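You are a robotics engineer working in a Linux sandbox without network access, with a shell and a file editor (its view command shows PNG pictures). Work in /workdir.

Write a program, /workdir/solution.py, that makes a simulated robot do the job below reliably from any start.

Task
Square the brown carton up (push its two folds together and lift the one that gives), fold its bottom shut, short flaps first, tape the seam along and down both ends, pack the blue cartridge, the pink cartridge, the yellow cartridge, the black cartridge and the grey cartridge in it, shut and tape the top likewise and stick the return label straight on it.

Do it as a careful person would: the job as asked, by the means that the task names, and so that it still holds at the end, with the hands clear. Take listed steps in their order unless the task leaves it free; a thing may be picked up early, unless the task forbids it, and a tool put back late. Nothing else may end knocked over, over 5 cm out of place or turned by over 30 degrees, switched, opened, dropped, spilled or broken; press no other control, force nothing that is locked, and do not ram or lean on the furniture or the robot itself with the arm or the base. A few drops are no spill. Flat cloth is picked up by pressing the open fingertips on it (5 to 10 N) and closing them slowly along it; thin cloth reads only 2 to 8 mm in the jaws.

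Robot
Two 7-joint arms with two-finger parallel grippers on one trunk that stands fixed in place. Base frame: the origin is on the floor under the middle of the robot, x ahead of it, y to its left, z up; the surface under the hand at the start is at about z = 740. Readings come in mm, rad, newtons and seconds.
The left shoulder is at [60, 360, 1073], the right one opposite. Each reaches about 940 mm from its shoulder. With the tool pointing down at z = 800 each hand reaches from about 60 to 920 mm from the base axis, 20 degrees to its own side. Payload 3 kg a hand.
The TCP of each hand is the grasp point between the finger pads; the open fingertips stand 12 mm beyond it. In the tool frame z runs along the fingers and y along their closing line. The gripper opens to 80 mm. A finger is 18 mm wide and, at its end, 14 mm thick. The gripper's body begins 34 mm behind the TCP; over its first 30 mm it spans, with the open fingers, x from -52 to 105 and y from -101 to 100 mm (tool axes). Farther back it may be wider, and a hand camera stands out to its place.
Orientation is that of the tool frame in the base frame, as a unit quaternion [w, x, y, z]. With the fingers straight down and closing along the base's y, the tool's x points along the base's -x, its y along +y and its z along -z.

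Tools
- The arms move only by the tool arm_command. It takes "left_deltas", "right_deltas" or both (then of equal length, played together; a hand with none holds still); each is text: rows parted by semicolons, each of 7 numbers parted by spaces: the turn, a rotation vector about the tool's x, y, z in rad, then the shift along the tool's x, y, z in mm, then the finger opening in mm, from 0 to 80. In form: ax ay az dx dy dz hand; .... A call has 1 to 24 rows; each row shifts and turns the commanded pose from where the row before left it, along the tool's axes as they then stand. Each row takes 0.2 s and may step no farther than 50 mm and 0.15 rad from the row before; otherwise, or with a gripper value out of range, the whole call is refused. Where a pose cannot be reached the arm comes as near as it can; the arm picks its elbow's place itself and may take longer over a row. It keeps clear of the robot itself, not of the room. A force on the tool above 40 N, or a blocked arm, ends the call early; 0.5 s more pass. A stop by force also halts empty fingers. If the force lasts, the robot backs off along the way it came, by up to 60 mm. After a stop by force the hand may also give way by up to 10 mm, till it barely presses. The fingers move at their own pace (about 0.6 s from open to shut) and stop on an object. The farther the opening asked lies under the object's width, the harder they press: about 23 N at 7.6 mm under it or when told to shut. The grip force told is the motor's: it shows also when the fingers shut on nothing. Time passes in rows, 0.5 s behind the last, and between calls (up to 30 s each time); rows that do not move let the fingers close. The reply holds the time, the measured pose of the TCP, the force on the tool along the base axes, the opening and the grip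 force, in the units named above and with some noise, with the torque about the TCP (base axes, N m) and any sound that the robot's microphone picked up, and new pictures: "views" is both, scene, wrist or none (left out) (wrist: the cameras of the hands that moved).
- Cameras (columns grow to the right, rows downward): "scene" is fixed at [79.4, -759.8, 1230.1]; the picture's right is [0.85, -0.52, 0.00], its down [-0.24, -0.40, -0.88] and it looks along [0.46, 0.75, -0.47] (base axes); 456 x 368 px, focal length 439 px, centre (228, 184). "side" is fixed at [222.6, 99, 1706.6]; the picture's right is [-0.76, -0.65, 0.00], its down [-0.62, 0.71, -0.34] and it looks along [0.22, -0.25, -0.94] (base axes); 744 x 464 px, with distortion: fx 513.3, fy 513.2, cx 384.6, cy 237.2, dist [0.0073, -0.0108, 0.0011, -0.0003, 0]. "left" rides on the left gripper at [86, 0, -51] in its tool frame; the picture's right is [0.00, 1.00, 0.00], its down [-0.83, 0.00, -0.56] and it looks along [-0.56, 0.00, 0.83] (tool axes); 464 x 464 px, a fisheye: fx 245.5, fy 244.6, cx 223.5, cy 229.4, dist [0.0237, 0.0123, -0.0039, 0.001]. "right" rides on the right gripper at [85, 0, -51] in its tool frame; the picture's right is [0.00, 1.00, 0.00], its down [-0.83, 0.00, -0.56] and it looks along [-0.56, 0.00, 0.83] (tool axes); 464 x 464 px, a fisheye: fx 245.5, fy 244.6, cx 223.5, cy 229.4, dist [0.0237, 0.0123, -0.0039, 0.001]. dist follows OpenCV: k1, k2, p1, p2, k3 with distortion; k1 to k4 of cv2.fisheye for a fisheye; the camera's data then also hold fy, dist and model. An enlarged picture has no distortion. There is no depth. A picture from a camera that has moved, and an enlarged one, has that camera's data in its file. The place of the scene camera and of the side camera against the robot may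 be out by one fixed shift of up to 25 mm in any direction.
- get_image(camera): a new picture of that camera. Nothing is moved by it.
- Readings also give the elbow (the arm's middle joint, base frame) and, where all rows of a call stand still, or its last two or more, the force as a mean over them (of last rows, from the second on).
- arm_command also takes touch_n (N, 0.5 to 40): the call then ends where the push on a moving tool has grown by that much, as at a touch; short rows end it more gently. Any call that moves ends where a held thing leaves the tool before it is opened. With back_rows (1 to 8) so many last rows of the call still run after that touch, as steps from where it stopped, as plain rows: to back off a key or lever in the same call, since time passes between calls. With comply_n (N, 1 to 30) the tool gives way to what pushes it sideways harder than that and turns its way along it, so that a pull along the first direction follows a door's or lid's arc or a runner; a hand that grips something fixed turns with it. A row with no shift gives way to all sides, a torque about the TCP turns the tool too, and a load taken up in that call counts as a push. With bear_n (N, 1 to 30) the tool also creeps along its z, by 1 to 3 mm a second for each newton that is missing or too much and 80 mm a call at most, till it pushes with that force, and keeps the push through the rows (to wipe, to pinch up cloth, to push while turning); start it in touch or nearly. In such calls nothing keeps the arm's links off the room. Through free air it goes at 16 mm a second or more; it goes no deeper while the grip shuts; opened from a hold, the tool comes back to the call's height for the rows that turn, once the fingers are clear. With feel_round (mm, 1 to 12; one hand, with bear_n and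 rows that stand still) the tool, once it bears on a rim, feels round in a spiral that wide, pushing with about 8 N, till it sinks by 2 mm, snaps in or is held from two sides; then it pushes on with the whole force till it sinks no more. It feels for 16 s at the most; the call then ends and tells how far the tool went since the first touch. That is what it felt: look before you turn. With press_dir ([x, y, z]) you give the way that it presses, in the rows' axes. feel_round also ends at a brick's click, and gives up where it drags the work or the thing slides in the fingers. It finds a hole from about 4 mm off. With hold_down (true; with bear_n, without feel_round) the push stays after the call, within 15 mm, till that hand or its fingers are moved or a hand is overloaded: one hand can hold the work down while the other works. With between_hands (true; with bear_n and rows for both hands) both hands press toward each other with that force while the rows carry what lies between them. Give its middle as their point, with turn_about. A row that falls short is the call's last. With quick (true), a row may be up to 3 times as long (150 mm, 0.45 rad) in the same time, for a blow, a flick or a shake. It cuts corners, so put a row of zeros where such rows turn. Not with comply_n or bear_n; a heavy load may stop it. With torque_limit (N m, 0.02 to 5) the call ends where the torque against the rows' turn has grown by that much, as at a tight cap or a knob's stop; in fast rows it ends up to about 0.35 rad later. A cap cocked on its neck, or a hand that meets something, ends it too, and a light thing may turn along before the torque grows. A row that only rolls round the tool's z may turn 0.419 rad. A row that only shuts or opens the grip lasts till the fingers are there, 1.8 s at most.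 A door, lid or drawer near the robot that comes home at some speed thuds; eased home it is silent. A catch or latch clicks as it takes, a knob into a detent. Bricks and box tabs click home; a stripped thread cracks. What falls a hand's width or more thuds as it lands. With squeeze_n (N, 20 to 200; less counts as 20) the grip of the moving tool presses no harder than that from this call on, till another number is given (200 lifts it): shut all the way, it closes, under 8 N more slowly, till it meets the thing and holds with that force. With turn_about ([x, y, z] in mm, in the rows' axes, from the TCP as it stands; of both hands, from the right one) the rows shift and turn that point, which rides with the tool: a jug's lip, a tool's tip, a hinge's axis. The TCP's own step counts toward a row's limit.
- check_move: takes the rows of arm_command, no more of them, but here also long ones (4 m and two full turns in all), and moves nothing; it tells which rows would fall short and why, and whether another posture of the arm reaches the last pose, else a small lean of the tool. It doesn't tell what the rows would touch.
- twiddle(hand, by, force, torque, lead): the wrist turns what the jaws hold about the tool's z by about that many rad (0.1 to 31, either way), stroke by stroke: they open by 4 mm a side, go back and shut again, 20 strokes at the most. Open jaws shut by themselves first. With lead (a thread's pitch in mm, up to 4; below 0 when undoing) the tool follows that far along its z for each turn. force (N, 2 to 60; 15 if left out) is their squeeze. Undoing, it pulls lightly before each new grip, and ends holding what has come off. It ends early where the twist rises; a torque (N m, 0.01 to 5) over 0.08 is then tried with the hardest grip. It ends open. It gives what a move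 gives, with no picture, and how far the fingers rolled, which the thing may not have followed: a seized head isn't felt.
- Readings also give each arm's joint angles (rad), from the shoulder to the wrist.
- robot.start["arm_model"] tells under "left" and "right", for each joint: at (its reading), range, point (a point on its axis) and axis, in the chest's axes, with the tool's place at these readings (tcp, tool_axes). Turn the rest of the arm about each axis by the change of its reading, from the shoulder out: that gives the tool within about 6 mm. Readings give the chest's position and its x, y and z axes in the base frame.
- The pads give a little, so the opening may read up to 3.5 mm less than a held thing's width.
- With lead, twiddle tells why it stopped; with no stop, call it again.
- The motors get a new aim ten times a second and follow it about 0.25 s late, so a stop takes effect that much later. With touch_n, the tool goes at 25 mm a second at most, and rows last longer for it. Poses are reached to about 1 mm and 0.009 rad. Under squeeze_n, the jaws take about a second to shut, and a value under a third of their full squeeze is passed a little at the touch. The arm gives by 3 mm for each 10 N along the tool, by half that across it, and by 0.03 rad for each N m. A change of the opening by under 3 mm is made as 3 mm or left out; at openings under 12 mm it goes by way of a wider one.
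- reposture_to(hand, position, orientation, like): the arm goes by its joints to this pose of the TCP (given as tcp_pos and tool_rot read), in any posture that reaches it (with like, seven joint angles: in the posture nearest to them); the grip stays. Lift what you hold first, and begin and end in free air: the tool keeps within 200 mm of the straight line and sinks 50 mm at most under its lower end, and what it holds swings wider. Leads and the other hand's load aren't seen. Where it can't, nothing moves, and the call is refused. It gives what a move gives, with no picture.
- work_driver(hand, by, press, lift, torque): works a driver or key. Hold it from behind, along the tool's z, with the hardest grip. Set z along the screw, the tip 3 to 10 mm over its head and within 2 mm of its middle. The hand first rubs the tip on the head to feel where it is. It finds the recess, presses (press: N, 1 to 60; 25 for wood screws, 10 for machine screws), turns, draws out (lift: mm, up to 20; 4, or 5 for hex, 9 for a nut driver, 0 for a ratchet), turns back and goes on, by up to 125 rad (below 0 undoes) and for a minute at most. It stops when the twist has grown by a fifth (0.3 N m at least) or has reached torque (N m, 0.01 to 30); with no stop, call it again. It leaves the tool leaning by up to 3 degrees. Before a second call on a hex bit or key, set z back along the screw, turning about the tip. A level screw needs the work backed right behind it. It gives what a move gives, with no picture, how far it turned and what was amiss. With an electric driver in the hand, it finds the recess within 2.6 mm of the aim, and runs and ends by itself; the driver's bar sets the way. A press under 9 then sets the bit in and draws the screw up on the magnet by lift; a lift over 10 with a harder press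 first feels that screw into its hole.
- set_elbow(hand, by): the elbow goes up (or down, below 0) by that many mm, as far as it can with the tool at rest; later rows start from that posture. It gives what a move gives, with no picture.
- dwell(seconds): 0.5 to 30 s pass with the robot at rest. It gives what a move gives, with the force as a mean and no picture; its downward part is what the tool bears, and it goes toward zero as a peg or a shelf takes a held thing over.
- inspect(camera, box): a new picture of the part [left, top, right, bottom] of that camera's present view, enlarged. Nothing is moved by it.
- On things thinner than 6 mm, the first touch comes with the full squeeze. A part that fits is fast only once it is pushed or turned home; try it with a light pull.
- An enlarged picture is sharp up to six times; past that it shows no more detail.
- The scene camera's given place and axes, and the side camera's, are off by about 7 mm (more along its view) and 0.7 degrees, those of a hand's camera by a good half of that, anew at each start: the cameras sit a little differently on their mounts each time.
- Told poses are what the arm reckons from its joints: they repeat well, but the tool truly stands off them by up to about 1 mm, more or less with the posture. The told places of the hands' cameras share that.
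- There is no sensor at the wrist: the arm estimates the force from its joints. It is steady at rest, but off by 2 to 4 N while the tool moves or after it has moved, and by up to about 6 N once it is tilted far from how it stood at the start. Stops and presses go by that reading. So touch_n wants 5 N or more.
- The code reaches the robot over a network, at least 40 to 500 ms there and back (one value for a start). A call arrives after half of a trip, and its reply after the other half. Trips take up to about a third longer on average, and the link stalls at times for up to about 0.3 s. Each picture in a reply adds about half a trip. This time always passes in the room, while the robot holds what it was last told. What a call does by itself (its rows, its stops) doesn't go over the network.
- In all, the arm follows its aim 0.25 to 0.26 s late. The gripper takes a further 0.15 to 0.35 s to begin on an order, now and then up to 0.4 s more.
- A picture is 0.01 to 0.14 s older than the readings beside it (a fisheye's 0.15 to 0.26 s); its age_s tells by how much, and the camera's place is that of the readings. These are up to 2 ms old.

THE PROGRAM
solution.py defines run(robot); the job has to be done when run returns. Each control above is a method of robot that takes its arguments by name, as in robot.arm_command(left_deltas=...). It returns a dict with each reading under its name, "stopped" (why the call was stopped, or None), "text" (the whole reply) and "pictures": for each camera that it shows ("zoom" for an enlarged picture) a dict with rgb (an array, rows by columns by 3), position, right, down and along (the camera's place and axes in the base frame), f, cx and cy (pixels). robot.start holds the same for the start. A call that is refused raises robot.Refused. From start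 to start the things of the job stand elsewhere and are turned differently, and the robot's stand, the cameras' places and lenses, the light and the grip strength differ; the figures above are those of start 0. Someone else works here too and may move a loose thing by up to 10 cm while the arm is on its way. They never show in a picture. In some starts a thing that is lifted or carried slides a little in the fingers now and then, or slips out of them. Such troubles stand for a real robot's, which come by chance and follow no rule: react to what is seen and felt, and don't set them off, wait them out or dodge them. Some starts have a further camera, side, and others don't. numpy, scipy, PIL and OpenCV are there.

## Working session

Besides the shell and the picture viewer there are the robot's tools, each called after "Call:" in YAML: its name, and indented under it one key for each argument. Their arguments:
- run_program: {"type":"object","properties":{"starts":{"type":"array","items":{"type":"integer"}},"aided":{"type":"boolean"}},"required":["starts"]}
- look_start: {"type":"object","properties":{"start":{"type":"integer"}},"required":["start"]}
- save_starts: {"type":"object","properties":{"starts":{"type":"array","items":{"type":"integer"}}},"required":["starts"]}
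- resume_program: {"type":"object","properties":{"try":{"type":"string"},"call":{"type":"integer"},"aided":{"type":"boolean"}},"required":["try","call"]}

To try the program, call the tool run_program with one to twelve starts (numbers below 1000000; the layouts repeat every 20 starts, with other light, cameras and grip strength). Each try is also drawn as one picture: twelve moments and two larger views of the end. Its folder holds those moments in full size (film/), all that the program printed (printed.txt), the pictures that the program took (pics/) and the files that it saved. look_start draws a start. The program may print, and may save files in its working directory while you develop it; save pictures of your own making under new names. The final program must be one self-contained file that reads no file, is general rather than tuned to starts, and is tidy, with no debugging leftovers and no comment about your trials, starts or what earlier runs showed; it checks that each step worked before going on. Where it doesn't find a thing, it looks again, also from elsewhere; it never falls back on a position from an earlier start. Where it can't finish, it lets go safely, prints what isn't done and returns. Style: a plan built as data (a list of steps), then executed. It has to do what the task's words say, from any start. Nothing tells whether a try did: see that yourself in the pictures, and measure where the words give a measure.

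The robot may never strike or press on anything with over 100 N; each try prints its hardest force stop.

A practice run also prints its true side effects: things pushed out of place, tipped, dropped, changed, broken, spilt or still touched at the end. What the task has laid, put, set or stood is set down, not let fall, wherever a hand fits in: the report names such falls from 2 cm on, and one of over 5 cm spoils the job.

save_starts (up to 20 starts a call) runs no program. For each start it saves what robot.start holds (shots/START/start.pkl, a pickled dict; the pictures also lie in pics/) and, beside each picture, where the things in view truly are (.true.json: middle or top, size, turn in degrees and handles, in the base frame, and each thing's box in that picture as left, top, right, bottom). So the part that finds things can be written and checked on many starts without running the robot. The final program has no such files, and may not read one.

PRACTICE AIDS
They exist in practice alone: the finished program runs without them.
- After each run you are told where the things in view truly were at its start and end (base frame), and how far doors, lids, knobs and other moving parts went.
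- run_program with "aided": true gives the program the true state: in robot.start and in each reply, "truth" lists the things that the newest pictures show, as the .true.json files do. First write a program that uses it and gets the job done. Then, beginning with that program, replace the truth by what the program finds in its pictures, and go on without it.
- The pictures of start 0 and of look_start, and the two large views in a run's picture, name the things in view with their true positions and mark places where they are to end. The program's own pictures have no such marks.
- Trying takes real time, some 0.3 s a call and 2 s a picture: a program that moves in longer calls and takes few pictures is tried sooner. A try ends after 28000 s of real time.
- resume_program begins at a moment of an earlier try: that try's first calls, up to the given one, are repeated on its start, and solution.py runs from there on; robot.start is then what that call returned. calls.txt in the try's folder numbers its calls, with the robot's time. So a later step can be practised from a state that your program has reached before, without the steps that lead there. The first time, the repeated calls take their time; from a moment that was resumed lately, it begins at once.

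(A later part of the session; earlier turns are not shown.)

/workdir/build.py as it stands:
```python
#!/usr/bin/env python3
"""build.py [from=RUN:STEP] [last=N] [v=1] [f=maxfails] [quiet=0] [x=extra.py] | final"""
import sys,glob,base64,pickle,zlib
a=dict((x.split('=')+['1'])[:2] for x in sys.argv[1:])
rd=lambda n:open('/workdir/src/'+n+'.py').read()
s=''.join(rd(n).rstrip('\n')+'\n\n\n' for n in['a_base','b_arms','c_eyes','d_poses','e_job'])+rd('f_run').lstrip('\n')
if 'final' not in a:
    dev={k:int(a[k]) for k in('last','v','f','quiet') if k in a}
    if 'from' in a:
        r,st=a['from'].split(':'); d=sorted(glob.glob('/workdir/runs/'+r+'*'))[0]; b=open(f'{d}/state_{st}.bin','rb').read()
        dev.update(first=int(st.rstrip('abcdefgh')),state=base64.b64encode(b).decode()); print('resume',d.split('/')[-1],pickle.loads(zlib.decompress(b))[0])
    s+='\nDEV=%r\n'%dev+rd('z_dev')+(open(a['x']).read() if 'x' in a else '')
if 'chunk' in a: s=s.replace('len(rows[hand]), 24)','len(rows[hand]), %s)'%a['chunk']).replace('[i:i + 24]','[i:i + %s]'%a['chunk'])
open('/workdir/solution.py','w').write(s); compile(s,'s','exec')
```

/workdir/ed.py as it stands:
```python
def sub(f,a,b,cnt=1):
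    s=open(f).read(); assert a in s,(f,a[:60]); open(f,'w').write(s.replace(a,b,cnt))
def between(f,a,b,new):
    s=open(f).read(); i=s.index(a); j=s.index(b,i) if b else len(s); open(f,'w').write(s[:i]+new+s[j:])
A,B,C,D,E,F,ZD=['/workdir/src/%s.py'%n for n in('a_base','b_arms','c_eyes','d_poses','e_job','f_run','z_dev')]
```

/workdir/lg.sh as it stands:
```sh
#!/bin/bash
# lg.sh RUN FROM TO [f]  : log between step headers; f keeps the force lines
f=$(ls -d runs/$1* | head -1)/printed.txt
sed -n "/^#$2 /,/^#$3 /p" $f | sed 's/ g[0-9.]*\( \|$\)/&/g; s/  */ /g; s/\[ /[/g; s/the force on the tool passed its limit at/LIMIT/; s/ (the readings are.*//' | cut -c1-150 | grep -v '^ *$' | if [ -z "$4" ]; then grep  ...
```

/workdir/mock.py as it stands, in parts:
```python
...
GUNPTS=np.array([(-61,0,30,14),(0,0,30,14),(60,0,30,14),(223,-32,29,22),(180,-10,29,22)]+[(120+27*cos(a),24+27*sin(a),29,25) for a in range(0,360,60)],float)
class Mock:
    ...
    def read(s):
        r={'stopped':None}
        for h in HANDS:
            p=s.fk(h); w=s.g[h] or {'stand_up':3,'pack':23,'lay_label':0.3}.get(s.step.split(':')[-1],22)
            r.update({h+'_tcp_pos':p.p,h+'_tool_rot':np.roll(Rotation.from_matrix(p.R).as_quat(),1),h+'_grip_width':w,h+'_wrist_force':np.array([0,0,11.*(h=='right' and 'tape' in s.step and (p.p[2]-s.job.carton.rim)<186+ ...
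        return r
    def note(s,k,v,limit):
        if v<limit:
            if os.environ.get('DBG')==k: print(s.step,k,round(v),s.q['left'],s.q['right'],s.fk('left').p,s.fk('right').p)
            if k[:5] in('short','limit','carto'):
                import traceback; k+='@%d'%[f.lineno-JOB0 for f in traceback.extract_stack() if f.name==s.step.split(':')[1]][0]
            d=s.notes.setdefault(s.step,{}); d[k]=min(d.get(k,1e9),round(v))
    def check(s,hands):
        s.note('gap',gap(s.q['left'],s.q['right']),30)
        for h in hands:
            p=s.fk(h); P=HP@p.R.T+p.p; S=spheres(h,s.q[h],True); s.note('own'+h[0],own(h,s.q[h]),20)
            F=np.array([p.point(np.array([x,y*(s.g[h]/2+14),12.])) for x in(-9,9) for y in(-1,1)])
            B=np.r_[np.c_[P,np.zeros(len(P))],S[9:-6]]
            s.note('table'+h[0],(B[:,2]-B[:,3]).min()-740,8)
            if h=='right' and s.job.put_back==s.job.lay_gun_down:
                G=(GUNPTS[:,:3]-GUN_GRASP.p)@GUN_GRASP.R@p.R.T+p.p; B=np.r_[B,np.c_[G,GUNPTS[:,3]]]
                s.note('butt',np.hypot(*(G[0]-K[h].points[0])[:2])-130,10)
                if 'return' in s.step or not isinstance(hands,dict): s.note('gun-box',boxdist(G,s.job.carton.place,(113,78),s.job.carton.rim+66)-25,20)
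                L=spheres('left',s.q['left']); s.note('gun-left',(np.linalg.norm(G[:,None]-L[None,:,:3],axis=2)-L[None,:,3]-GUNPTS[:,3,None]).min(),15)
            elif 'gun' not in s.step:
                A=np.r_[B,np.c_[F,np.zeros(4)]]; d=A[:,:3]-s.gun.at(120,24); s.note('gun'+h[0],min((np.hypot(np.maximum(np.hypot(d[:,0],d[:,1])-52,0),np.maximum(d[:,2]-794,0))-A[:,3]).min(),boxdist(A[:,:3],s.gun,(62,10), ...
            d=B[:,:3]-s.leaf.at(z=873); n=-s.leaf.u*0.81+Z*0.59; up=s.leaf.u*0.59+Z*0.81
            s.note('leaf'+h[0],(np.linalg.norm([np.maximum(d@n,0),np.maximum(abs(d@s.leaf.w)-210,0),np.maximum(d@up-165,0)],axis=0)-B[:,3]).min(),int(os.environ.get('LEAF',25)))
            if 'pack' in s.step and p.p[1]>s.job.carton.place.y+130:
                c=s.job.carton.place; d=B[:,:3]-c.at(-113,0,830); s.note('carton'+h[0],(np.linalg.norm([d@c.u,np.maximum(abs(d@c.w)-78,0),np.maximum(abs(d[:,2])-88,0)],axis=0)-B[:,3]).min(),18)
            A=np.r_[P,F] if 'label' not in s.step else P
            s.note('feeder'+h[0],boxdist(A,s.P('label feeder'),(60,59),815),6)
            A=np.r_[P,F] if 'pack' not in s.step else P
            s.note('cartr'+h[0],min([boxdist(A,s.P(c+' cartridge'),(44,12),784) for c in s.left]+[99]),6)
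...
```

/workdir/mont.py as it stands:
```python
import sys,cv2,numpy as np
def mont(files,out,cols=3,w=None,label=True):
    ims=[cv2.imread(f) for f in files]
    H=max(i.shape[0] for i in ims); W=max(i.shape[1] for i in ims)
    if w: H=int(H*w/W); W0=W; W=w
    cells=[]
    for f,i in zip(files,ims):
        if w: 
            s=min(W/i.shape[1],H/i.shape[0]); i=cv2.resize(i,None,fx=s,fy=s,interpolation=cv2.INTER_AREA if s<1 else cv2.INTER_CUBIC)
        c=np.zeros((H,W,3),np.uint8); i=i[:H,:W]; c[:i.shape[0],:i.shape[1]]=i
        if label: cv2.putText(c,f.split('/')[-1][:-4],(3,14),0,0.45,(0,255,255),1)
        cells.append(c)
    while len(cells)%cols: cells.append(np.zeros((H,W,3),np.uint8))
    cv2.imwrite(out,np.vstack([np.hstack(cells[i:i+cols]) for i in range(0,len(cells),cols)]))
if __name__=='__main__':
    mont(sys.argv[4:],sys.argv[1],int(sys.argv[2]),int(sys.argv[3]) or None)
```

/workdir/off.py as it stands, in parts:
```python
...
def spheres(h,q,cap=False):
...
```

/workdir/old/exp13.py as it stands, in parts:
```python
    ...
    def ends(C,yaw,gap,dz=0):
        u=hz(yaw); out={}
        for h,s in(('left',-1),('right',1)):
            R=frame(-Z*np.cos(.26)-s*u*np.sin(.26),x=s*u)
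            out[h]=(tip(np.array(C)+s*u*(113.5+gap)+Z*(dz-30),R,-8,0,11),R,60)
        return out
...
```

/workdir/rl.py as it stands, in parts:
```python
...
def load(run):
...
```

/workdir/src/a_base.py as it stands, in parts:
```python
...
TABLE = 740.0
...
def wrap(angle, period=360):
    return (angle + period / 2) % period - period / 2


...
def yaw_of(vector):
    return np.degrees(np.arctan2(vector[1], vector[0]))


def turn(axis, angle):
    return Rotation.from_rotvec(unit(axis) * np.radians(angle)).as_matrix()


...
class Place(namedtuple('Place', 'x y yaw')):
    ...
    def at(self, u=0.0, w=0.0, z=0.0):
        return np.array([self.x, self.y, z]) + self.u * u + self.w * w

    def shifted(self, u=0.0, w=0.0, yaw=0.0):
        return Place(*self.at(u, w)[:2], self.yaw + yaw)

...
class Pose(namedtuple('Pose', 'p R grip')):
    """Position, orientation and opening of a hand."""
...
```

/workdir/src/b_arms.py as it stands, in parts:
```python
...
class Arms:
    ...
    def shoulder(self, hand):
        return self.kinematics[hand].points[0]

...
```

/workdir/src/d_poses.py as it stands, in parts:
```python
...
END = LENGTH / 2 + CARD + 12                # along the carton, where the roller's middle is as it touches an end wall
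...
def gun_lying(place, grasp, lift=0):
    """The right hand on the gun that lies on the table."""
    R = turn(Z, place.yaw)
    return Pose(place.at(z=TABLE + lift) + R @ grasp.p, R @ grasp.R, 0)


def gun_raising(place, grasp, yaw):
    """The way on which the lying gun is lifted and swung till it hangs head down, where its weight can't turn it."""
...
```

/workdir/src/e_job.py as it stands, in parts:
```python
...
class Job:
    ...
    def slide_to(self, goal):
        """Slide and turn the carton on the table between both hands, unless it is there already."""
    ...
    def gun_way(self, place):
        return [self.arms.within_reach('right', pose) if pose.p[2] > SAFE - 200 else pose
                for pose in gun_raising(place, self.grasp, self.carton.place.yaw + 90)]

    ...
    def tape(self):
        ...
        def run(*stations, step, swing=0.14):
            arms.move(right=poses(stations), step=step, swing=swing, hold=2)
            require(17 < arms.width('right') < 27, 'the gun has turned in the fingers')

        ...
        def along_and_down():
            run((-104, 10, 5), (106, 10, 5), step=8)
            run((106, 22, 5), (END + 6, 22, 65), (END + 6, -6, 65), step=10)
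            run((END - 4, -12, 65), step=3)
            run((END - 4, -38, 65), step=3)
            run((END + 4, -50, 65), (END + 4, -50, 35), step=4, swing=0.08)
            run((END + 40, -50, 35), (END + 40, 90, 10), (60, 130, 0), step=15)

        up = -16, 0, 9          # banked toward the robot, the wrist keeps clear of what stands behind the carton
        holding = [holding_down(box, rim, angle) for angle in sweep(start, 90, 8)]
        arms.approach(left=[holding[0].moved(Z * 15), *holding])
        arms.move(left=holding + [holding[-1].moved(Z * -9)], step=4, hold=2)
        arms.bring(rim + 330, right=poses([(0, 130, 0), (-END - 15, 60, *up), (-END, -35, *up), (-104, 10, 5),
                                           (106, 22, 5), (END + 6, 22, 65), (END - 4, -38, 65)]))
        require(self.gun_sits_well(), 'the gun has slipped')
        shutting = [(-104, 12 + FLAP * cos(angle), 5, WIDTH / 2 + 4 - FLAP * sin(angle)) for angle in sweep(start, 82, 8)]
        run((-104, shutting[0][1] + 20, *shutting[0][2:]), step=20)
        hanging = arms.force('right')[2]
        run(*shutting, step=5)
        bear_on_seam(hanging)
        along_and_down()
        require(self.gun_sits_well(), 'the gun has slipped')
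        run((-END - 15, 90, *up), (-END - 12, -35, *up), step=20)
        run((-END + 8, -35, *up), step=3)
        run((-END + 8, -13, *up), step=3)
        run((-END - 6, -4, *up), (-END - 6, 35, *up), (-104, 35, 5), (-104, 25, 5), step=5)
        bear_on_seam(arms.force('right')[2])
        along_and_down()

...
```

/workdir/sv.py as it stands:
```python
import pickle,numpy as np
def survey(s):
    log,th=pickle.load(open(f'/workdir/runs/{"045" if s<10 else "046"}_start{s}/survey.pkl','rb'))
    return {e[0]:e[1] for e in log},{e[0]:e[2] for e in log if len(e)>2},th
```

```bash
cd /workdir && for s in 53; do echo == $s; ./lg.sh 096_start$s 7 9 f | head -70; done; for s in 34 43; do echo == $s;  ./lg.sh 096_start$s 8 9 f | head -50; done
```

```text
== 53
#7 take_gun @136 t307
 137 l [332 -145 1070] F[2 1 1] g80.0 RP 
 138 r [542 -191 1069] F[0 1 0] g79.8 RP 
 139 l [333 -145 900] F[1 2 0] g60.0 r [541 -191 899] F[-1 1 0] g59.8 
 140 l [348 -149 899] F[-6 3 2] g60.3 r [524 -188 901] F[10 -3 -1] g59.8 
 141 l [366 -171 898] F[-6 9 1] g60.0 r [504 -286 901] F[9 -6 -1] g59.8 
 142 l [352 -159 899] F[3 1 -1] g60.0 r [519 -299 900] F[-1 0 0] g59.8 
 143 l [351 -159 1070] F[3 2 0] g60.0 r [518 -299 1070] F[1 0 -1] g59.8 
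 144 l [472 -90 1200] F[2 1 -1] g60.0 RP 
 145 r [398 -368 1199] F[1 1 0] g59.8 RP 
 146 l [472 -90 1200] F[2 1 0] g80.0 r [398 -367 1199] F[1 1 0] g79.8 
 148 carton 0.74 (436 -228 -130) s87 L52 54 S86 70 err 0.1 0.0 0.3 | wall 87 53 53 92 89
 149 l [479 401 1090] F[3 2 1] g80.0 RP 
 150 r [406 -486 1070] F[0 1 1] g79.8 RP 
 151 r [406 -487 940] F[1 1 1] g79.8 
 152 gun (357 -466 -22) err -1.8 0.9 -0.4
 153 r [406 -486 820] F[0 0 2] g44.9 
 154 r [406 -486 770] F[-1 1 1] g44.9 
 155 r [406 -486 770] F[0 0 1] g22.1/28 
 156 r [406 -487 800] F[0 2 -3] g21.9/28 
 157 r [406 -487 1099] F[-1 0 -4] g21.9/28 
 158 r [407 -486 1190] F[-1 -2 -2] g21.9/28 
 159 droop 0.6 true -0.4 c [-32.3 16.6 1. ] grasp 54.0
#8 tape @159 t359
 160 l [538 142 1102] F[2 1 -2] g80.0 RP 
 161 l [386 -187 1070] F[3 4 0] g80.0 RP 
 162 l [386 -187 961] F[3 0 1] g69.9 
 163 l [392 -192 933] F[4 4 19] g69.9 
 164 r [407 -487 1218] F[-1 0 -4] g21.9/28 stopped in row 4 (right hand): the arm was blocked; the commanded pose is now the measured one
FAILED 164 [('tape', 1557), ('bring', 371)]
Could not tape the bottom: stopped in row 4 (right hand): the arm was blocked; the commanded pose is now the measured one
 165 r [408 -486 1241] F[-4 1 -27] g21.9/28 
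 166 l [393 -192 983] F[2 2 -3] g69.9 
 167 r [407 -487 1247] F[-2 -2 -2] g21.9/28 RP 
 168 l [393 -193 1067] F[2 2 0] g69.9 
 169 l [542 141 1102] F[3 1 -2] g69.9 RP 
 170 l [480 400 1090] F[4 0 0] g69.9 RP 
 171 droop -0.7 true -1.1 c [-41. 17.3 1.2] grasp 54.0
 172 r [406 -487 1090] F[-1 0 -4] g21.9/28 
 173 r [406 -486 940] F[1 1 -4] g21.9/28 
 174 r [406 -486 800] F[1 1 -4] g21.9/28 
 175 r [407 -487 771] F[0 0 -2] g21.9/28 stopped in row 12 (right hand): the force on the tool changed by as much as was asked; the commanded pose now
 176 r [407 -487 771] F[0 1 0] g44.9 
 177 r [406 -486 821] F[0 1 0] g44.9 
 178 r [407 -486 1070] F[1 1 0] g44.9 
 179 r [400 -650 1090] F[0 1 0] g44.9 RP 
#7 take_gun @179 t408
 180 l [474 -89 1200] F[3 1 0] g69.9 RP 
 181 r [399 -367 1200] F[0 0 0] g44.9 RP 
 182 l [473 -89 1199] F[0 1 0] g80.0 r [399 -367 1200] F[0 0 0] g79.8 
 184 carton 0.74 (439 -232 -129) s87 L52 54 S86 70 err -0.2 -0.2 0.8 | wall 87 53 53 92 89
 185 l [480 401 1090] F[1 0 0] g80.0 RP 
 186 r [406 -486 1070] F[0 1 1] g79.8 RP 
 187 r [406 -486 940] F[0 1 1] g79.8 
 188 gun (365 -469 -23) err -2.2 1.2 -0.6
 189 r [416 -489 820] F[0 1 1] g44.9 
 190 r [416 -490 770] F[0 0 1] g44.9 
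 191 r [415 -490 770] F[-1 0 1] g21.9/28 
 192 r [415 -490 800] F[0 0 -3] g21.9/28 
 193 r [415 -490 1098] F[0 0 -4] g21.9/28 
 194 r [416 -490 1190] F[-2 -2 -3] g21.9/28 
 195 droop 1.3 true -0.6 c [-32.1 16.8 0.2] grasp 54.0
#8 tape @195 t442
 196 l [539 141 1102] F[2 4 -2] g80.0 RP 
 197 l [390 -191 1070] F[2 1 0] g80.0 RP 
 198 l [390 -191 961] F[2 1 0] g69.9 
 199 l [396 -196 933] F[2 5 17] g69.9 
 200 r [415 -489 1219] F[-1 -2 -2] g21.9/28 stopped in row 4 (right hand): LIMIT 40 N
FAILED 200 [('tape', 1557), ('bring', 371)]
Could not tape the bottom: stopped in row 4 (right hand): LIMIT 40 N
== 34
#8 tape @162 t361
 163 l [589 102 1104] F[2 1 -2] g80.0 RP 
 164 l [451 -275 1070] F[3 2 -2] g80.0 RP 
 165 l [452 -275 962] F[2 2 -2] g69.8 
 166 l [455 -281 933] F[3 2 13] g69.8 
 167 r [516 -599 1247] F[-2 -1 -6] g21.8/20 
 168 r [511 -315 1247] F[0 -1 -4] g21.8/20 RP 
 169 droop 1.7 true 0.7 c [-35.8 16.8 2.2] grasp 54.0
 170 r [599 -287 1171] F[-2 0 -4] g21.8/20 
 171 r [591 -274 1114] F[-1 -2 -1] g21.8/20 
 172 r [589 -270 1111] F[0 -2 -2] g21.8/20 
 173 r [588 -270 1110] F[1 -1 4] g21.8/20 
 174 r [436 -359 1110] F[1 0 6] g21.8/20 
 175 r [408 -375 1110] F[0 1 7] g21.8/20 
 176 r [248 -470 1037] F[-1 0 -4] g21.8/20 
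 177 r [248 -470 1018] F[0 0 -4] g21.8/20 
 178 r [256 -465 1012] F[-5 -2 -4] g23.0/20 
 179 r [255 -465 987] F[-5 0 -5] g23.0/21 
 180 r [302 -438 1025] F[-1 -1 -6] g23.0/20 
 181 r [310 -434 1032] F[-1 0 -4] g23.0/20 
 182 r [449 -351 1222] F[-2 0 -4] g21.8/20 
 183 r [461 -345 1226] F[-2 -2 -6] g21.8/20 
 184 droop 1.4 true 0.4 c [-37.4 17.1 2.2] grasp 49.0
 185 r [658 -200 1045] F[0 1 -5] g21.8/20 
 186 r [642 -209 1045] F[3 4 -4] g22.2/20 
 187 r [643 -210 1067] F[2 1 -7] g22.2/20 
 188 r [613 -244 1127] F[1 1 -5] g21.8/21 
 189 r [589 -269 1124] F[1 -1 -5] g21.8/20 
 190 r [589 -269 1118] F[0 0 -5] g21.8/20 
 191 r [589 -269 1115] F[-1 1 -4] g21.8/20 
 192 r [589 -269 1112] F[1 0 -4] g21.8/20 
 193 r [589 -269 1112] F[0 2 5] g21.8/20 
 194 r [436 -359 1112] F[0 0 7] g21.8/20 
 195 r [410 -375 1112] F[1 0 7] g21.8/20 
 196 r [250 -469 1038] F[0 0 -4] g21.8/21 
 197 r [249 -470 1019] F[-5 -3 -5] g21.8/20 
 198 r [257 -465 1014] F[-5 -3 -3] g23.4/20 
 199 r [257 -465 988] F[-4 -2 -4] g23.8/20 
 200 r [304 -438 1026] F[-1 -2 -5] g23.8/19 
 201 r [312 -433 1034] F[0 0 -5] g23.8/20 
 202 r [450 -351 1224] F[0 -1 -3] g21.8/20 
 203 r [462 -344 1228] F[-1 0 -4] g21.8/20 
#9 return_gun @203 t473
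#8 tape @274 t616
 275 l [591 99 1104] F[1 1 -2] g80.0 RP 
 276 l [453 -281 1070] F[3 1 -2] g80.0 RP 
 277 l [453 -280 954] F[3 0 -2] g69.8 
 278 l [454 -282 933] F[1 0 13] g69.8 
 279 r [519 -597 1247] F[0 2 -5] g21.8/20 
 280 r [511 -316 1248] F[0 1 -4] g21.8/19 RP 
== 43
#8 tape @164 t373
 165 l [576 -268 1070] F[-4 -3 5] g79.8 RP 
 166 l [576 -267 960] F[-2 -3 2] g70.0 
 167 l [577 -274 933] F[-4 -3 17] g70.0 
 168 r [655 -580 1247] F[2 -1 -4] g22.1/20 
 169 r [612 -330 1247] F[0 -1 -6] g22.1/20 RP 
 170 droop 1.0 true 0.6 c [-31.7 17.2 1.2] grasp 54.0
 171 r [702 -344 1168] F[-1 0 -6] g22.1/20 
 172 r [701 -330 1114] F[0 -1 -3] g22.1/20 
 173 r [701 -326 1110] F[1 -3 -3] g22.1/20 
 174 r [701 -325 1107] F[-1 -2 -2] g22.1/20 
 175 r [700 -325 1106] F[2 -4 5] g22.1/20 
 176 r [523 -335 1106] F[3 -1 1] g22.1/20 
 177 r [492 -336 1106] F[0 0 3] g22.1/20 
 178 r [308 -347 1026] F[0 0 -6] g22.1/20 
 179 r [308 -347 1017] F[0 -2 -2] g22.1/20 
 180 r [317 -346 1011] F[-5 -2 -6] g22.7/20 
 181 r [317 -346 986] F[-4 0 -3] g22.7/19 
 182 r [370 -343 1024] F[-1 -1 -7] g22.7/20 
 183 r [379 -343 1030] F[-2 -2 -3] g22.7/20 
 184 r [540 -334 1220] F[-1 -1 -6] g22.1/20 
 185 r [553 -334 1223] F[-1 -2 -6] g22.1/20 
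 186 droop 0.9 true 0.4 c [-33.4 16.8 1.1] grasp 51.1
 187 r [795 -294 1042] F[0 -1 -5] g22.1/20 
 188 r [776 -296 1043] F[4 -1 -5] g22.4/20 
 189 r [776 -296 1064] F[3 -1 -5] g22.4/20 
 190 r [735 -314 1124] F[0 -2 -9] g22.1/20 
 191 r [703 -324 1121] F[2 -2 -4] g22.1/21 
 192 r [703 -324 1114] F[0 1 -5] g22.1/20 
 193 r [702 -324 1112] F[0 1 -2] g22.1/20 
 194 r [703 -324 1108] F[1 -2 -2] g22.1/20 
 195 r [703 -324 1108] F[1 -2 5] g22.1/20 
 196 r [526 -334 1108] F[4 -3 4] g22.1/20 
 197 r [494 -336 1108] F[2 0 4] g22.1/20 
 198 r [310 -346 1027] F[0 -1 -5] g22.1/20 
 199 r [310 -346 1017] F[-4 -1 -4] g22.1/20 
 200 r [320 -346 1011] F[-4 -3 -4] g23.5/20 
 201 r [320 -346 985] F[-2 -2 -4] g23.8/20 
 202 r [373 -344 1023] F[-3 -1 -6] g23.8/20 
 203 r [382 -343 1030] F[0 -1 -6] g23.8/21 
 204 r [541 -333 1220] F[-2 -1 -4] g22.1/20 
 205 r [555 -333 1224] F[2 2 -6] g22.1/20 
#9 return_gun @205 t485
#8 tape @275 t628
 276 l [578 -271 1070] F[-3 -5 4] g79.8 RP 
 277 l [578 -270 954] F[-2 -6 4] g70.0 
 278 l [579 -272 932] F[-4 -5 17] g70.3 
 279 r [660 -580 1246] F[0 -2 -6] g22.1/20 
 280 r [613 -329 1248] F[0 -2 -5] g22.1/20 RP 
 281 droop 0.8 true 0.8 c [-34. 16.9 0.8] grasp 54.0
```

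```bash
cd /workdir && grep -h -B1 -A2 'tape [0-9-]' runs/096_start34/printed.txt runs/096_start43/printed.txt runs/095_start3[6-9]/printed.txt | grep -v 'F\[' | cut -c1-200; python3 - <<'E'
import pickle
L,_,_=pickle.load(open('/workdir/runs/096_start43/log.pkl','rb'))
for e in L:
    if e[0]=='tape_contrasts': print(list(e[4])); print(e[4].get('green tape gun')); print(e[4].get('brown carton')); break
E
sed -n '/^def tape_contrasts/,/^def /p' src/c_eyes.py
```

```text
    243 tape 11 10 7 7 8 8 9 9 9 9 9 9 0 0 7 6
FAILED 243 [('check_tape', 1609), ('require', 49)]
Could not check the tape on the bottom: there is no tape on the left end 14 mm down, the left end 32 mm down
--
    355 tape 10 9 8 7 8 8 8 9 9 9 9 9 0 0 7 7
FAILED 355 [('check_tape', 1609), ('require', 49)]
Could not check the tape on the bottom: there is no tape on the left end 14 mm down, the left end 32 mm down
--
    539 tape 10 9 8 8 8 8 8 9 9 9 9 9 0 0 6 6
FAILED 539 [('check_tape', 1609), ('require', 49)]
Could not check the tape on the bottom: there is no tape on the left end 14 mm down, the left end 32 mm down
--
    652 tape 10 9 7 7 8 8 8 9 9 9 9 9 0 0 6 6
FAILED 652 [('check_tape', 1609), ('require', 49)]
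Could not check the tape on the bottom: there is no tape on the left end 14 mm down, the left end 32 mm down
--
    244 tape 12 11 11 10 10 11 11 11 11 12 12 11 0 0 8 8
FAILED 244 [('check_tape', 1609), ('require', 49)]
Could not check the tape on the bottom: there is no tape on the left end 14 mm down, the left end 32 mm down
--
    356 tape 11 10 10 10 10 11 11 11 11 11 11 11 7 6 8 8
#11 flip @356 t817
--
    696 tape 10 9 10 10 11 11 11 11 12 12 12 12 6 6 8 8
#24 lay_label @696 t1578
    696 label NOT FOUND ([646.0, 187.0, 815.0])
--
    244 tape 10 9 8 8 8 9 9 9 9 10 10 9 9 8 7 7
#11 flip @244 t561
--
    550 tape 8 7 8 8 9 9 9 10 10 10 10 10 8 7 7 7
#24 lay_label @550 t1257
    550 label NOT FOUND ([620.0, 196.0, 815.0])
--
    271 tape 10 8 9 10 10 11 11 11 12 13 13 13 9 9 11 10
#11 flip @271 t597
--
    628 tape 9 8 9 10 10 11 11 11 12 13 13 13 8 8 9 9
#24 lay_label @628 t1371
    628 label NOT FOUND ([532.0, 188.0, 815.0])
--
    232 tape 13 12 12 12 12 11 11 11 12 12 12 12 7 6 9 9
#11 flip @232 t508
--
    233 tape 11 10 9 9 10 10 11 11 11 11 12 11 9 8 8 8
#11 flip @233 t499
--
    563 tape 9 8 9 9 10 10 10 11 11 11 11 11 8 8 7 7
#24 lay_label @563 t1163
    563 label NOT FOUND ([422.0, 231.0, 815.0])
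['brown carton', 'blue cartridge', 'inside', 'pink cartridge', 'yellow cartridge', 'black cartridge', 'grey cartridge', 'return label', 'back wall', 'back bottom flap', 'right bottom flap', 'front bottom flap', 'left wall', 'left bottom flap', 'right top flap', 'right wall']
None
{'name': 'brown carton', 'centre': [506.0, -232.0, 866.0], 'size': [220.0, 101.0, 4.0], 'yaw': -104.0, 'tilt': 90, 'foot_top_z': [816.0, 917.0], 'n': 244}
def tape_contrasts(views, box, rim):
    """How well the tape stands out from the card beside it, stretch by stretch of the seam and the end walls."""
    stretches = {'the seam at %d mm' % u: (box.at(u, 0, rim + CARD / 2), box.u, views.values())
                 for u in range(-99, 100, 18)}
    for hand, side in SIDE.items():
        for depth in (14, 32):
            spot = box.at(side * (LENGTH / 2 + CARD), 0, rim + CARD - depth)
            stretches['the %s end %d mm down' % (hand, depth)] = spot, Z, [views[hand]]
    across = np.arange(-50, 51, 2)
    strip, card = (np.abs(across) > 5) & (np.abs(across) < 19), np.abs(across) > 31
    contrasts = {}
    for name, (spot, along, seeing) in stretches.items():
        points = spot + np.linspace(-2, 2, 5)[:, None, None] * along + across[None, :, None] * box.w
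        lights = [np.log(view.sample(points)[0].mean(0) + 0.05) for view in seeing]
        contrasts[name] = max(np.linalg.norm(np.median(light[strip], 0) - np.median(light[card], 0))
                              for light in lights)
    return contrasts


# ------------------------------------------------------------------ looking

def looking(place, back, height, dip=10):
```

```bash
cd /workdir && for s in 36 37 38 39 20; do echo == $s; ./lg.sh 095_start$s 8 9 f | awk '/droop/{n++} n==2' | head -5; done; echo; ./lg.sh 096_start43 8 9 f | awk '/droop/{n++} n==4' | head -5;  ./lg.sh 096_start43 21 22 f | awk '/droop/{n++} n==2' | head -5; ./lg.sh 096_start34 8 9 f | awk '/droop/{n++} n%2==0 && n>0' | grep -A4 droop
```

```text
== 36
 185 droop 1.1 true 0.2 c [-32.6 17.9 0.8] grasp 52.3
 186 r [792 -294 1040] F[-1 0 -1] g21.8/39 
 187 r [774 -295 1041] F[5 1 -1] g22.1/38 
 188 r [775 -295 1063] F[3 1 0] g22.1/39 
 189 r [732 -313 1122] F[-2 2 -1] g21.8/38 
== 37
 186 droop 2.8 true 1.7 c [-31.6 17. 2. ] grasp 53.0
 187 r [653 -198 1040] F[0 3 -4] g21.9/34 
 188 r [638 -207 1041] F[6 6 -4] g22.2/34 
 189 r [638 -207 1062] F[3 5 -5] g22.3/34 
 190 r [608 -243 1122] F[0 2 -4] g21.9/34 
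== 38
 173 droop 0.2 true 0.6 c [-32.6 17.2 1.5] grasp 51.9
 174 r [584 -161 1041] F[-1 -3 -2] g21.8/39 
 175 r [571 -172 1041] F[5 2 -2] g22.0/39 
 176 r [571 -172 1062] F[3 0 -4] g22.1/39 
 177 r [548 -212 1122] F[-2 -2 -2] g21.8/39 
== 39
 173 droop 1.1 true 0.1 c [-31.6 17.4 1.5] grasp 52.1
 174 r [585 -168 1041] F[-1 0 -4] g21.8/34 
 175 r [572 -180 1041] F[4 4 -5] g21.8/34 
 176 r [572 -181 1062] F[2 3 -5] g22.2/34 
 177 r [549 -220 1123] F[-1 1 -4] g21.8/34 
== 20
 174 droop 1.0 true -0.2 c [-31.5 17.1 0.9] grasp 53.3
 175 r [587 -169 1040] F[4 4 -1] g21.9/30 
 176 r [574 -181 1041] F[8 7 -1] g22.3/30 
 177 r [574 -181 1062] F[7 6 -3] g22.3/30 
 178 r [550 -219 1122] F[4 4 -1] g21.9/30 

 298 droop 0.8 true -0.3 c [-33.5 16.7 0.4] grasp 53.3
 299 r [796 -297 1041] F[0 -1 -4] g22.1/20 
 300 r [777 -298 1041] F[3 0 -4] g22.4/20 
 301 r [777 -298 1062] F[2 -1 -5] g22.4/20 
 302 r [736 -315 1122] F[-2 0 -4] g22.1/20 
 637 droop 1.8 true 0.7 c [-32.1 17.7 0.2] grasp 53.4
 638 r [796 -299 966] F[-3 -1 -7] g22.1/20 
 639 r [778 -300 967] F[4 1 -7] g22.1/20 
 640 r [777 -300 988] F[0 -1 -6] g22.4/20 
 641 r [735 -316 1048] F[-1 -2 -6] g22.1/20 
 184 droop 1.4 true 0.4 c [-37.4 17.1 2.2] grasp 49.0
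 185 r [658 -200 1045] F[0 1 -5] g21.8/20 
 186 r [642 -209 1045] F[3 4 -4] g22.2/20 
 187 r [643 -210 1067] F[2 1 -7] g22.2/20 
 188 r [613 -244 1127] F[1 1 -5] g21.8/21 
--
 297 droop -0.1 true -1.2 c [-34. 17.1 0.9] grasp 51.1
 298 r [657 -199 1042] F[0 0 -4] g21.8/19 
 299 r [641 -209 1042] F[3 2 -3] g22.2/20 
 300 r [640 -209 1063] F[2 3 -4] g22.2/20 
 301 r [612 -244 1123] F[-1 2 -4] g21.8/20 
--
 408 droop 0.5 true -0.0 c [-35.4 17.6 2.1] grasp 48.5
 409 r [658 -200 1045] F[-1 0 -4] g21.8/20 
 410 r [642 -210 1045] F[3 2 -5] g22.2/20 
 411 r [642 -210 1066] F[3 0 -7] g22.2/20 
 412 r [615 -243 1126] F[1 1 -6] g21.8/20 
--
 593 droop -0.0 true -1.0 c [-34.9 17.1 -0.1] grasp 49.3
 594 r [658 -200 1044] F[1 -2 -5] g21.8/18 
 595 r [642 -210 1044] F[3 2 -6] g22.2/19 
 596 r [642 -209 1066] F[2 1 -7] g22.2/20 
 597 r [613 -245 1125] F[1 0 -5] g21.8/18 
```

```bash
cd /workdir && python3 - <<'E'
from ed import *
sub('mock.py',"""                L=spheres('left',s.q['left']);""","""                L=spheres('right',s.q['right'])[:-9]; s.note('gun-own',(np.linalg.norm(G[:,None]-L[None,:,:3],axis=2)-L[None,:,3]-GUNPTS[:,3,None]).min(),int(os.environ.get('OWN',25)))
                L=spheres('left',s.q['left']);""")
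E
time python3 mock.py 18 5 8 9 1 13 14 3 last=9
```

```text
18 edge 297 spot 435 -258 gap 437 t454  
    1 box-gun=7 | 2 gunr=4 | 7 gun-own=3 | 8 gun-own=10
5 edge 297 spot 435 -365 gap 504 t478  
    7 gun-own=-23 | 8 gun-own=22
9 edge 297 spot 435 -266 gap 476 t455  
    7 gun-own=2
8 edge 250 spot 435 -304 gap 482 t480  
    1 box-edge=-17 | 2 gunr=7 | 7 gun-own=-30 | 8 gun-own=-22
13 edge 247 spot 435 -171 gap 502 t454  
    2 gunr=7 | 7 gun-own=7 | 8 gun-own=-2 | 9 gun-own=18
1 edge 249 spot 435 -325 gap 513 t478  
    2 gunr=7 | 7 gun-own=-58 | 8 gun-own=21 | 9 gun-own=16
14 edge 349 spot 484 -262 gap 477 t477  
    7 gun-own=2
3 edge 445 spot 580 -256 gap 506 t476  
    
real	0m25.084s
user	0m48.648s
sys	0m0.123s
```

```bash
cd /workdir && ls runs/096_start45/film; python3 mont.py m.png 3 1500 runs/096_start45/film/07* runs/096_start45/film/08* runs/096_start48/film/07* runs/096_start41/film/08* runs/096_start49/film/08* start0/pics/000_side.png
```

```text
00_0s.png
01_23s.png
02_76s.png
03_102s.png
04_132s.png
05_168s.png
06_215s.png
07_268s.png
08_341s.png
09_423s.png
10_527s.png
11_621s.png
```

View /workdir/m.png

```text
read_image /workdir/m.png failed: ret.returncode=1, ret.stderr=b'convert: the picture is 4500x1870 pixels; each side may be at most 4096\n'
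```

```bash
cd /workdir && python3 mont.py m.png 3 520 runs/096_start45/film/07* runs/096_start45/film/08* runs/096_start48/film/07* runs/096_start41/film/08* runs/096_start49/film/08* start0/pics/000_side.png
```

```text
(no output)
```

View /workdir/m.png

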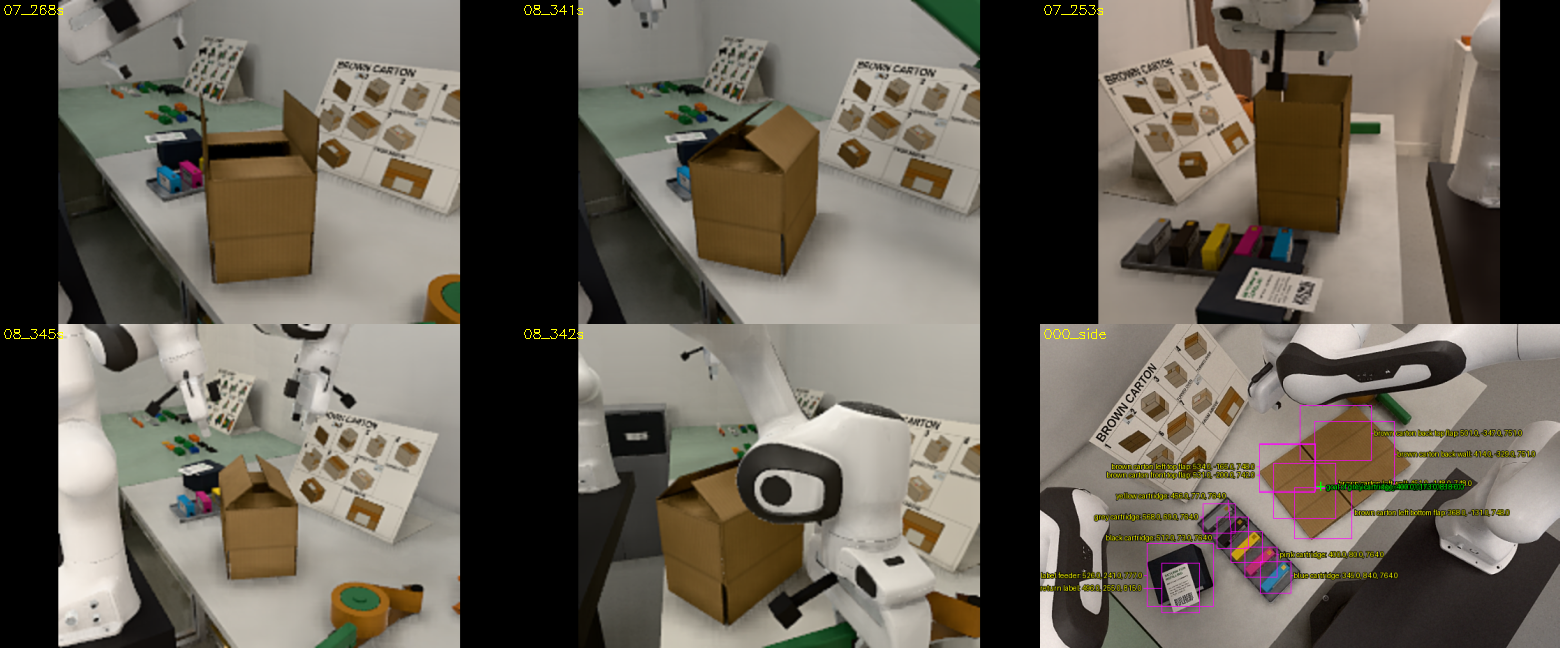

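```bash
cd /workdir && cp -r src old/src_ctx12b && python3 - <<'E'
from ed import *
between(E,"    def taping_place(self):","    def slide_to(",'''    def working_yaw(self, point):
        """Which way the wrist has to lie from the gun that hangs head down at a point, for its butt to clear the arm."""
        offset = point - self.arms.shoulder('right')
        return yaw_of(offset) - np.interp(np.hypot(*offset[:2]), [370, 430, 480, 530, 580], [55, 64, 73, 95, 115])

    def taping_place(self):
        """Where the carton has to stand for the right arm to run the gun over it and down both ends."""
        place = self.spot._replace(y=np.clip(-330, self.gun_home.at(54)[1] + 258, self.left_limit - 140))
        return place._replace(yaw=self.working_yaw(place.at()) - 90)

''')
between(E,"    def gun_way(self","    def pick_gun_up",'''    def gun_way(self, place):
        aloft = self.taping_place().at(z=TABLE + 450) - Y * 260
        return gun_raising(place, self.grasp, aloft, self.working_yaw(aloft))

''')
between(D,"def gun_raising","def on_butt",'''def gun_raising(place, grasp, aloft, yaw):
    """The way on which the lying gun is lifted and swung till it hangs head down, where its weight can't turn it."""
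    way = [gun_lying(place, grasp, lift) for lift in (30, 170)]
    for share in np.linspace(0, 1, 6)[1:]:
        turned = place.shifted(yaw=wrap(yaw - place.yaw) * share)
        R = turn(turned.w, 90 * share) @ gun_lying(turned, grasp).R
        way.append(Pose(way[1].p + (aloft - way[1].p) * [share, share, np.sqrt(share)], R, 0))
    return way


''')
E
time OWN=45 python3 mock.py last=9
```

```text
0 edge 246 spot 435 -227 gap 477 t455  
    8 gun-own=31
1 edge 249 spot 435 -325 gap 513 t483  
    2 gunr=7 | 8 gun-own=27
2 edge 296 spot 435 -282 gap 462 t459  
    8 gun-own=28
3 edge 445 spot 580 -256 gap 506 t481  
    
4 edge 348 spot 483 -229 gap 516 t456  
    
5 edge 297 spot 435 -365 gap 504 t480  
    8 gun-own=27
6 edge 348 spot 483 -291 gap 456 t479  
    
7 edge 346 spot 481 -293 gap 444 t478  
    
8 edge 250 spot 435 -304 gap 482 t485  
    1 box-edge=-17 | 2 gunr=7 | 8 gun-own=27
9 edge 297 spot 435 -266 gap 476 t458  
    8 gun-own=27
10 edge 252 spot 435 -284 gap 474 t457  
    8 gun-own=27
11 edge 299 spot 435 -321 gap 482 t483  
    1 box-tray=4 box-edge=-6 | 8 gun-own=27
12 edge 245 spot 435 -291 gap 499 t483  
    2 gunr=7 | 8 gun-own=27
13 edge 247 spot 435 -171 gap 502 t455  
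    2 gunr=7 | 8 gun-own=36
14 edge 349 spot 484 -262 gap 477 t482  
    
15 edge 245 spot 435 -313 gap 503 t483  
    2 gunr=7 | 8 gun-own=27
16 edge 442 spot 577 -274 gap 484 t482  
    
17 edge 349 spot 484 -266 gap 477 t480  
    
18 edge 297 spot 435 -258 gap 437 t458  
    1 box-gun=7 | 2 gunr=4 | 8 gun-own=31
19 edge 250 spot 435 -228 gap 475 t458  
    8 gun-own=30
real	1m2.143s
user	2m2.003s
sys	0m0.239s
```

```bash
cd /workdir && grep -n 'FAILED\|Could\|While\|^#' runs/096_start34/printed.txt | cut -c1-150 | sed -n 8,40p; awk '/^#9 return_gun @4/{p=1} p{print; if(++n>75) exit}' runs/096_start34/printed.txt | sed 's/  */ /g; s/\[ /[/g' | cut -c1-140
```

```text
128:#7 take_gun @138 t308
152:#8 tape @162 t361
194:#9 return_gun @203 t473
212:#10 check_tape @220 t516
233:FAILED 243 [('check_tape', 1609), ('require', 49)]
234:Could not check the tape on the bottom: there is no tape on the left end 14 mm down, the left end 32 mm down
237:#7 take_gun @245 t559
265:#8 tape @274 t616
307:#9 return_gun @315 t726
325:#10 check_tape @332 t767
346:FAILED 355 [('check_tape', 1609), ('require', 49)]
347:Could not check the tape on the bottom: there is no tape on the left end 14 mm down, the left end 32 mm down
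350:#7 take_gun @357 t810
378:#8 tape @386 t867
420:#9 return_gun @427 t978
429:FAILED 435 [('return_gun', 1596), ('lay_gun_down', 1587)]
430:Could not put the tape gun back after the bottom: stopped in row 7 (right hand): the held thing left the tool; the commanded pose is now the measu
436:#9 return_gun @440 t1002
472:FAILED 477 [('return_gun', 1595), ('pick_gun_up', 1509)]
473:Could not put the tape gun back after the bottom: the right hand fell short of its pose
488:#9 return_gun @491 t1114
514:#10 check_tape @516 t1169
535:FAILED 539 [('check_tape', 1609), ('require', 49)]
536:Could not check the tape on the bottom: there is no tape on the left end 14 mm down, the left end 32 mm down
539:#7 take_gun @541 t1215
567:#8 tape @570 t1271
610:#9 return_gun @612 t1382
628:#10 check_tape @629 t1423
650:FAILED 652 [('check_tape', 1609), ('require', 49)]
651:Could not check the tape on the bottom: there is no tape on the left end 14 mm down, the left end 32 mm down
#9 return_gun @427 t978
 428 r [462 -346 1250] F[0 0 -6] g21.8/19 
 429 l [454 -282 974] F[1 0 -2] g69.8 
 430 r [513 -599 1247] F[-1 1 -3] g21.8/20 RP 
 431 l [454 -282 1070] F[3 2 -2] g69.8 
 432 l [591 100 1102] F[2 -1 -2] g69.8 RP 
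 433 l [480 400 1090] F[1 -1 0] g69.8 RP 
 434 droop -1.1 true -1.3 c [-38.2 17.9 1. ] grasp 49.6
 435 r [511 -597 1187] F[0 0 -1] g0.0/15 stopped in row 7 (right hand): the held thing left the tool; the commanded pose is now the measured
FAILED 435 [('return_gun', 1596), ('lay_gun_down', 1587)]
Could not put the tape gun back after the bottom: stopped in row 7 (right hand): the held thing left the tool; the commanded pose is now the
 436 r [511 -598 1247] F[0 1 -1] g0.0/15 
 437 l [480 400 1141] F[2 -2 -2] g69.8 
 438 r [511 -598 1246] F[-1 1 -1] g14.0 
 439 l [480 400 1090] F[-1 1 0] g69.8 RP 
 440 r [401 -650 1090] F[2 1 0] g14.0 RP 
#9 return_gun @440 t1002
 441 r [590 -641 1131] F[0 -1 -2] g14.0 RP 
 442 r [590 -641 1131] F[2 -1 -2] g80.0 
 444 r [590 -382 1131] F[-1 -2 -3] g80.0 
 445 gun (641 -316 -140)
 446 r [600 -351 1070] F[1 -1 -1] g80.0 RP 
 447 r [599 -350 940] F[1 0 -1] g80.0 
 448 gun (641 -317 -141) err -0.9 1.8 -0.6
 449 r [599 -352 1070] F[2 0 -2] g80.0 
 450 l [528 -166 1194] F[-1 -1 -2] g69.8 RP 
 451 r [446 -470 1199] F[1 0 -1] g80.0 RP 
 452 l [528 -166 1195] F[0 0 -3] g80.0 r [446 -470 1200] F[1 0 -1] g80.0 
 454 carton 0.65 (472 -312 -153) s87 L88 90 S90 90 err 0.1 1.2 -0.9 | wall 88 90 90 90 90
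 455 l [423 -217 1071] F[1 1 -2] g80.0 RP 
 456 r [521 -407 1070] F[2 0 0] g80.0 RP 
 457 l [423 -216 900] F[2 0 -2] g60.1 r [522 -407 899] F[0 -1 -1] g60.1 
 458 l [432 -232 898] F[-4 12 -1] g60.1 r [514 -392 900] F[8 -12 -1] g60.1 
 459 l [392 -153 899] F[-6 1 -2] g60.5 r [572 -152 900] F[9 -2 -2] g60.1 
 460 l [373 -152 900] F[3 1 -2] g60.1 r [592 -152 899] F[2 0 -1] g60.1 
 461 l [374 -152 1070] F[1 0 -2] g60.1 r [592 -152 1070] F[1 -1 -3] g60.1 
 refused 461 reposture_to left [520. -13. 1199.] it found no way there; nothing moved
 462 r [446 -291 1200] F[0 0 0] g60.1 RP 
 463 l [520 -13 1200] F[1 0 -2] g60.1 RP 
 464 l [520 -13 1200] F[1 0 -2] g80.0 r [446 -291 1199] F[1 1 -2] g80.0 
 466 carton 0.56 (484 -153 -90) s85 L91 71 S87 104 err 1.4 1.0 -0.2 | wall 88 90 90 90 90
 467 l [480 400 1090] F[0 0 0] g80.0 RP 
 468 r [599 -351 1070] F[1 -1 0] g80.0 RP 
 469 r [598 -351 940] F[1 -1 0] g80.0 
 470 gun (642 -318 -141) err -1.1 -0.1 -0.1
 471 r [600 -351 820] F[1 0 -1] g44.9 
 472 r [600 -352 770] F[2 1 -1] g44.9 
 473 r [600 -352 770] F[2 0 0] g21.8/20 
 474 r [600 -352 799] F[1 0 -5] g21.8/20 
 475 r [599 -350 1065] F[1 -2 -5] g21.8/20 
 476 r [598 -348 1066] F[-1 -2 -6] g21.8/20 
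 477 r [597 -339 1067] F[3 -1 -4] g21.8/20 
FAILED 477 [('return_gun', 1595), ('pick_gun_up', 1509)]
Could not put the tape gun back after the bottom: the right hand fell short of its pose
 478 r [596 -339 1248] F[-1 0 -5] g21.8/20 
 479 l [480 399 1140] F[1 0 -2] g80.0 
 480 r [480 -507 1388] F[0 -1 -6] g21.8/20 RP 
 481 r [517 -598 1247] F[-1 -1 -7] g21.8/21 RP 
 482 l [480 400 1090] F[0 1 -1] g80.0 RP 
 483 droop 3.7 true 1.9 c [-31.7 17. 2.2] grasp 54.0
 484 r [516 -598 1090] F[2 0 -6] g21.8/19 
 485 r [517 -598 940] F[1 1 -4] g21.8/20 
 486 r [517 -598 800] F[1 -1 -3] g21.8/20 
 487 r [518 -598 770] F[1 -1 -5] g21.8/20 stopped in row 13 (right hand): the force on the tool changed by as much as was asked; the command
 488 r [517 -597 770] F[2 0 -2] g44.9 
 489 r [517 -597 819] F[2 -1 -2] g44.9 
 490 r [516 -598 1069] F[2 0 -1] g44.9 
 491 r [400 -650 1090] F[1 0 0] g44.9 RP 
#9 return_gun @491 t1114
 492 r [516 -598 1070] F[1 0 0] g44.9 RP 
 493 r [517 -598 940] F[0 0 0] g80.0 
 494 gun (468 -617 22) err -0.9 -0.1 0.3
 495 r [518 -597 820] F[0 0 0] g44.9 
 496 r [518 -596 770] F[1 0 1] g44.9 
 497 r [518 -596 770] F[1 0 1] g21.8/20 
 498 r [519 -597 800] F[1 -2 -6] g21.8/20 
```

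```bash
cd /workdir && python3 - <<'E'
from ed import *
sub(E,"""        up = -16, 0, 9          # banked toward the robot, the wrist keeps clear of what stands behind the carton
""","""        up = -20, 0, 9          # banked toward the robot, the wrist keeps clear of what stands behind the carton
        give = np.interp(arms.reading['right_finger_force'], [20, 32], [9, 0])      # of the gun in a weak grip
""")
sub(E,"""        run((-END + 8, -35, *up), step=3)
        run((-END + 8, -13, *up), step=3)
""","""        run((-END + 8 + give, give / 2 - 35, *up), step=3)
        run((-END + 8 + give, give / 2 - 13, *up), step=3)
""")
sub('mock.py',"h+'_joint angles':s.q[h]}","h+'_joint angles':s.q[h],h+'_finger_force':20}")
E
time LEAF=50 python3 mock.py 2>&1 | grep -v '^ *$'
```

```text
0 edge 246 spot 435 -227 gap 477 t1234  
1 edge 249 spot 435 -325 gap 513 t1266  
    2 gunr=7 | 17 leafr=38 | 25 limitr+4@579=5
2 edge 296 spot 435 -282 gap 462 t1240  
    25 limitr+4@579=4
3 edge 445 spot 580 -256 gap 506 t1268  
    17 nor_sink=2 limitr+7@525=5 limitr+7@530=2 leafr=17 | 24 limitl-7@554=2
4 edge 348 spot 483 -229 gap 516 t1235  
    17 leafl=40
5 edge 297 spot 435 -365 gap 504 t1258  
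    13 cartonr@530=14
6 edge 348 spot 483 -291 gap 456 t1261  
    17 leafr=35
7 edge 346 spot 481 -293 gap 444 t1256  
    11 gunr=5 | 17 leafr=24 | 24 limitl-7@554=2
8 edge 250 spot 435 -304 gap 482 t1268  
    1 box-edge=-17 | 2 gunr=7 | 12 leafr=34 | 19 leafr=24 | 21 leafr=31 | 25 limitr+4@575=6 limitr+4@579=4
9 edge 297 spot 435 -266 gap 476 t1239  
    17 leafl=16 | 25 limitr+4@579=5
10 edge 252 spot 435 -284 gap 474 t1238  
    25 limitr+4@579=4
11 edge 299 spot 435 -321 gap 482 t1265  
    1 box-tray=4 box-edge=-6 | 25 limitr+4@579=5
12 edge 245 spot 435 -291 gap 499 t1266  
    2 gunr=7 | 13 cartonr@530=14 | 17 leafr=16 | 19 leafr=42 | 21 leafr=46 | 25 limitr+4@575=6 limitr+4@579=4
13 edge 247 spot 435 -171 gap 502 t1234  
    2 gunr=7 | 12 leafr=43 | 19 leafr=33
14 edge 349 spot 484 -262 gap 477 t1265  
15 edge 245 spot 435 -313 gap 503 t1264  
    2 gunr=7 | 19 leafr=43 | 25 limitr+4@575=6 limitr+4@579=4
16 edge 442 spot 577 -274 gap 484 t1268  
    17 leafr=31
17 edge 349 spot 484 -266 gap 477 t1260  
18 edge 297 spot 435 -258 gap 437 t1239  
    1 box-gun=7 | 2 gunr=4 | 25 limitr+4@579=5
19 edge 250 spot 435 -228 gap 475 t1239  
    19 leafr=48
real	2m49.837s
user	5m36.898s
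sys	0m0.242s
```

```bash
cd /workdir && ./build.py v=2 f=6
```

```text
(no output)
```

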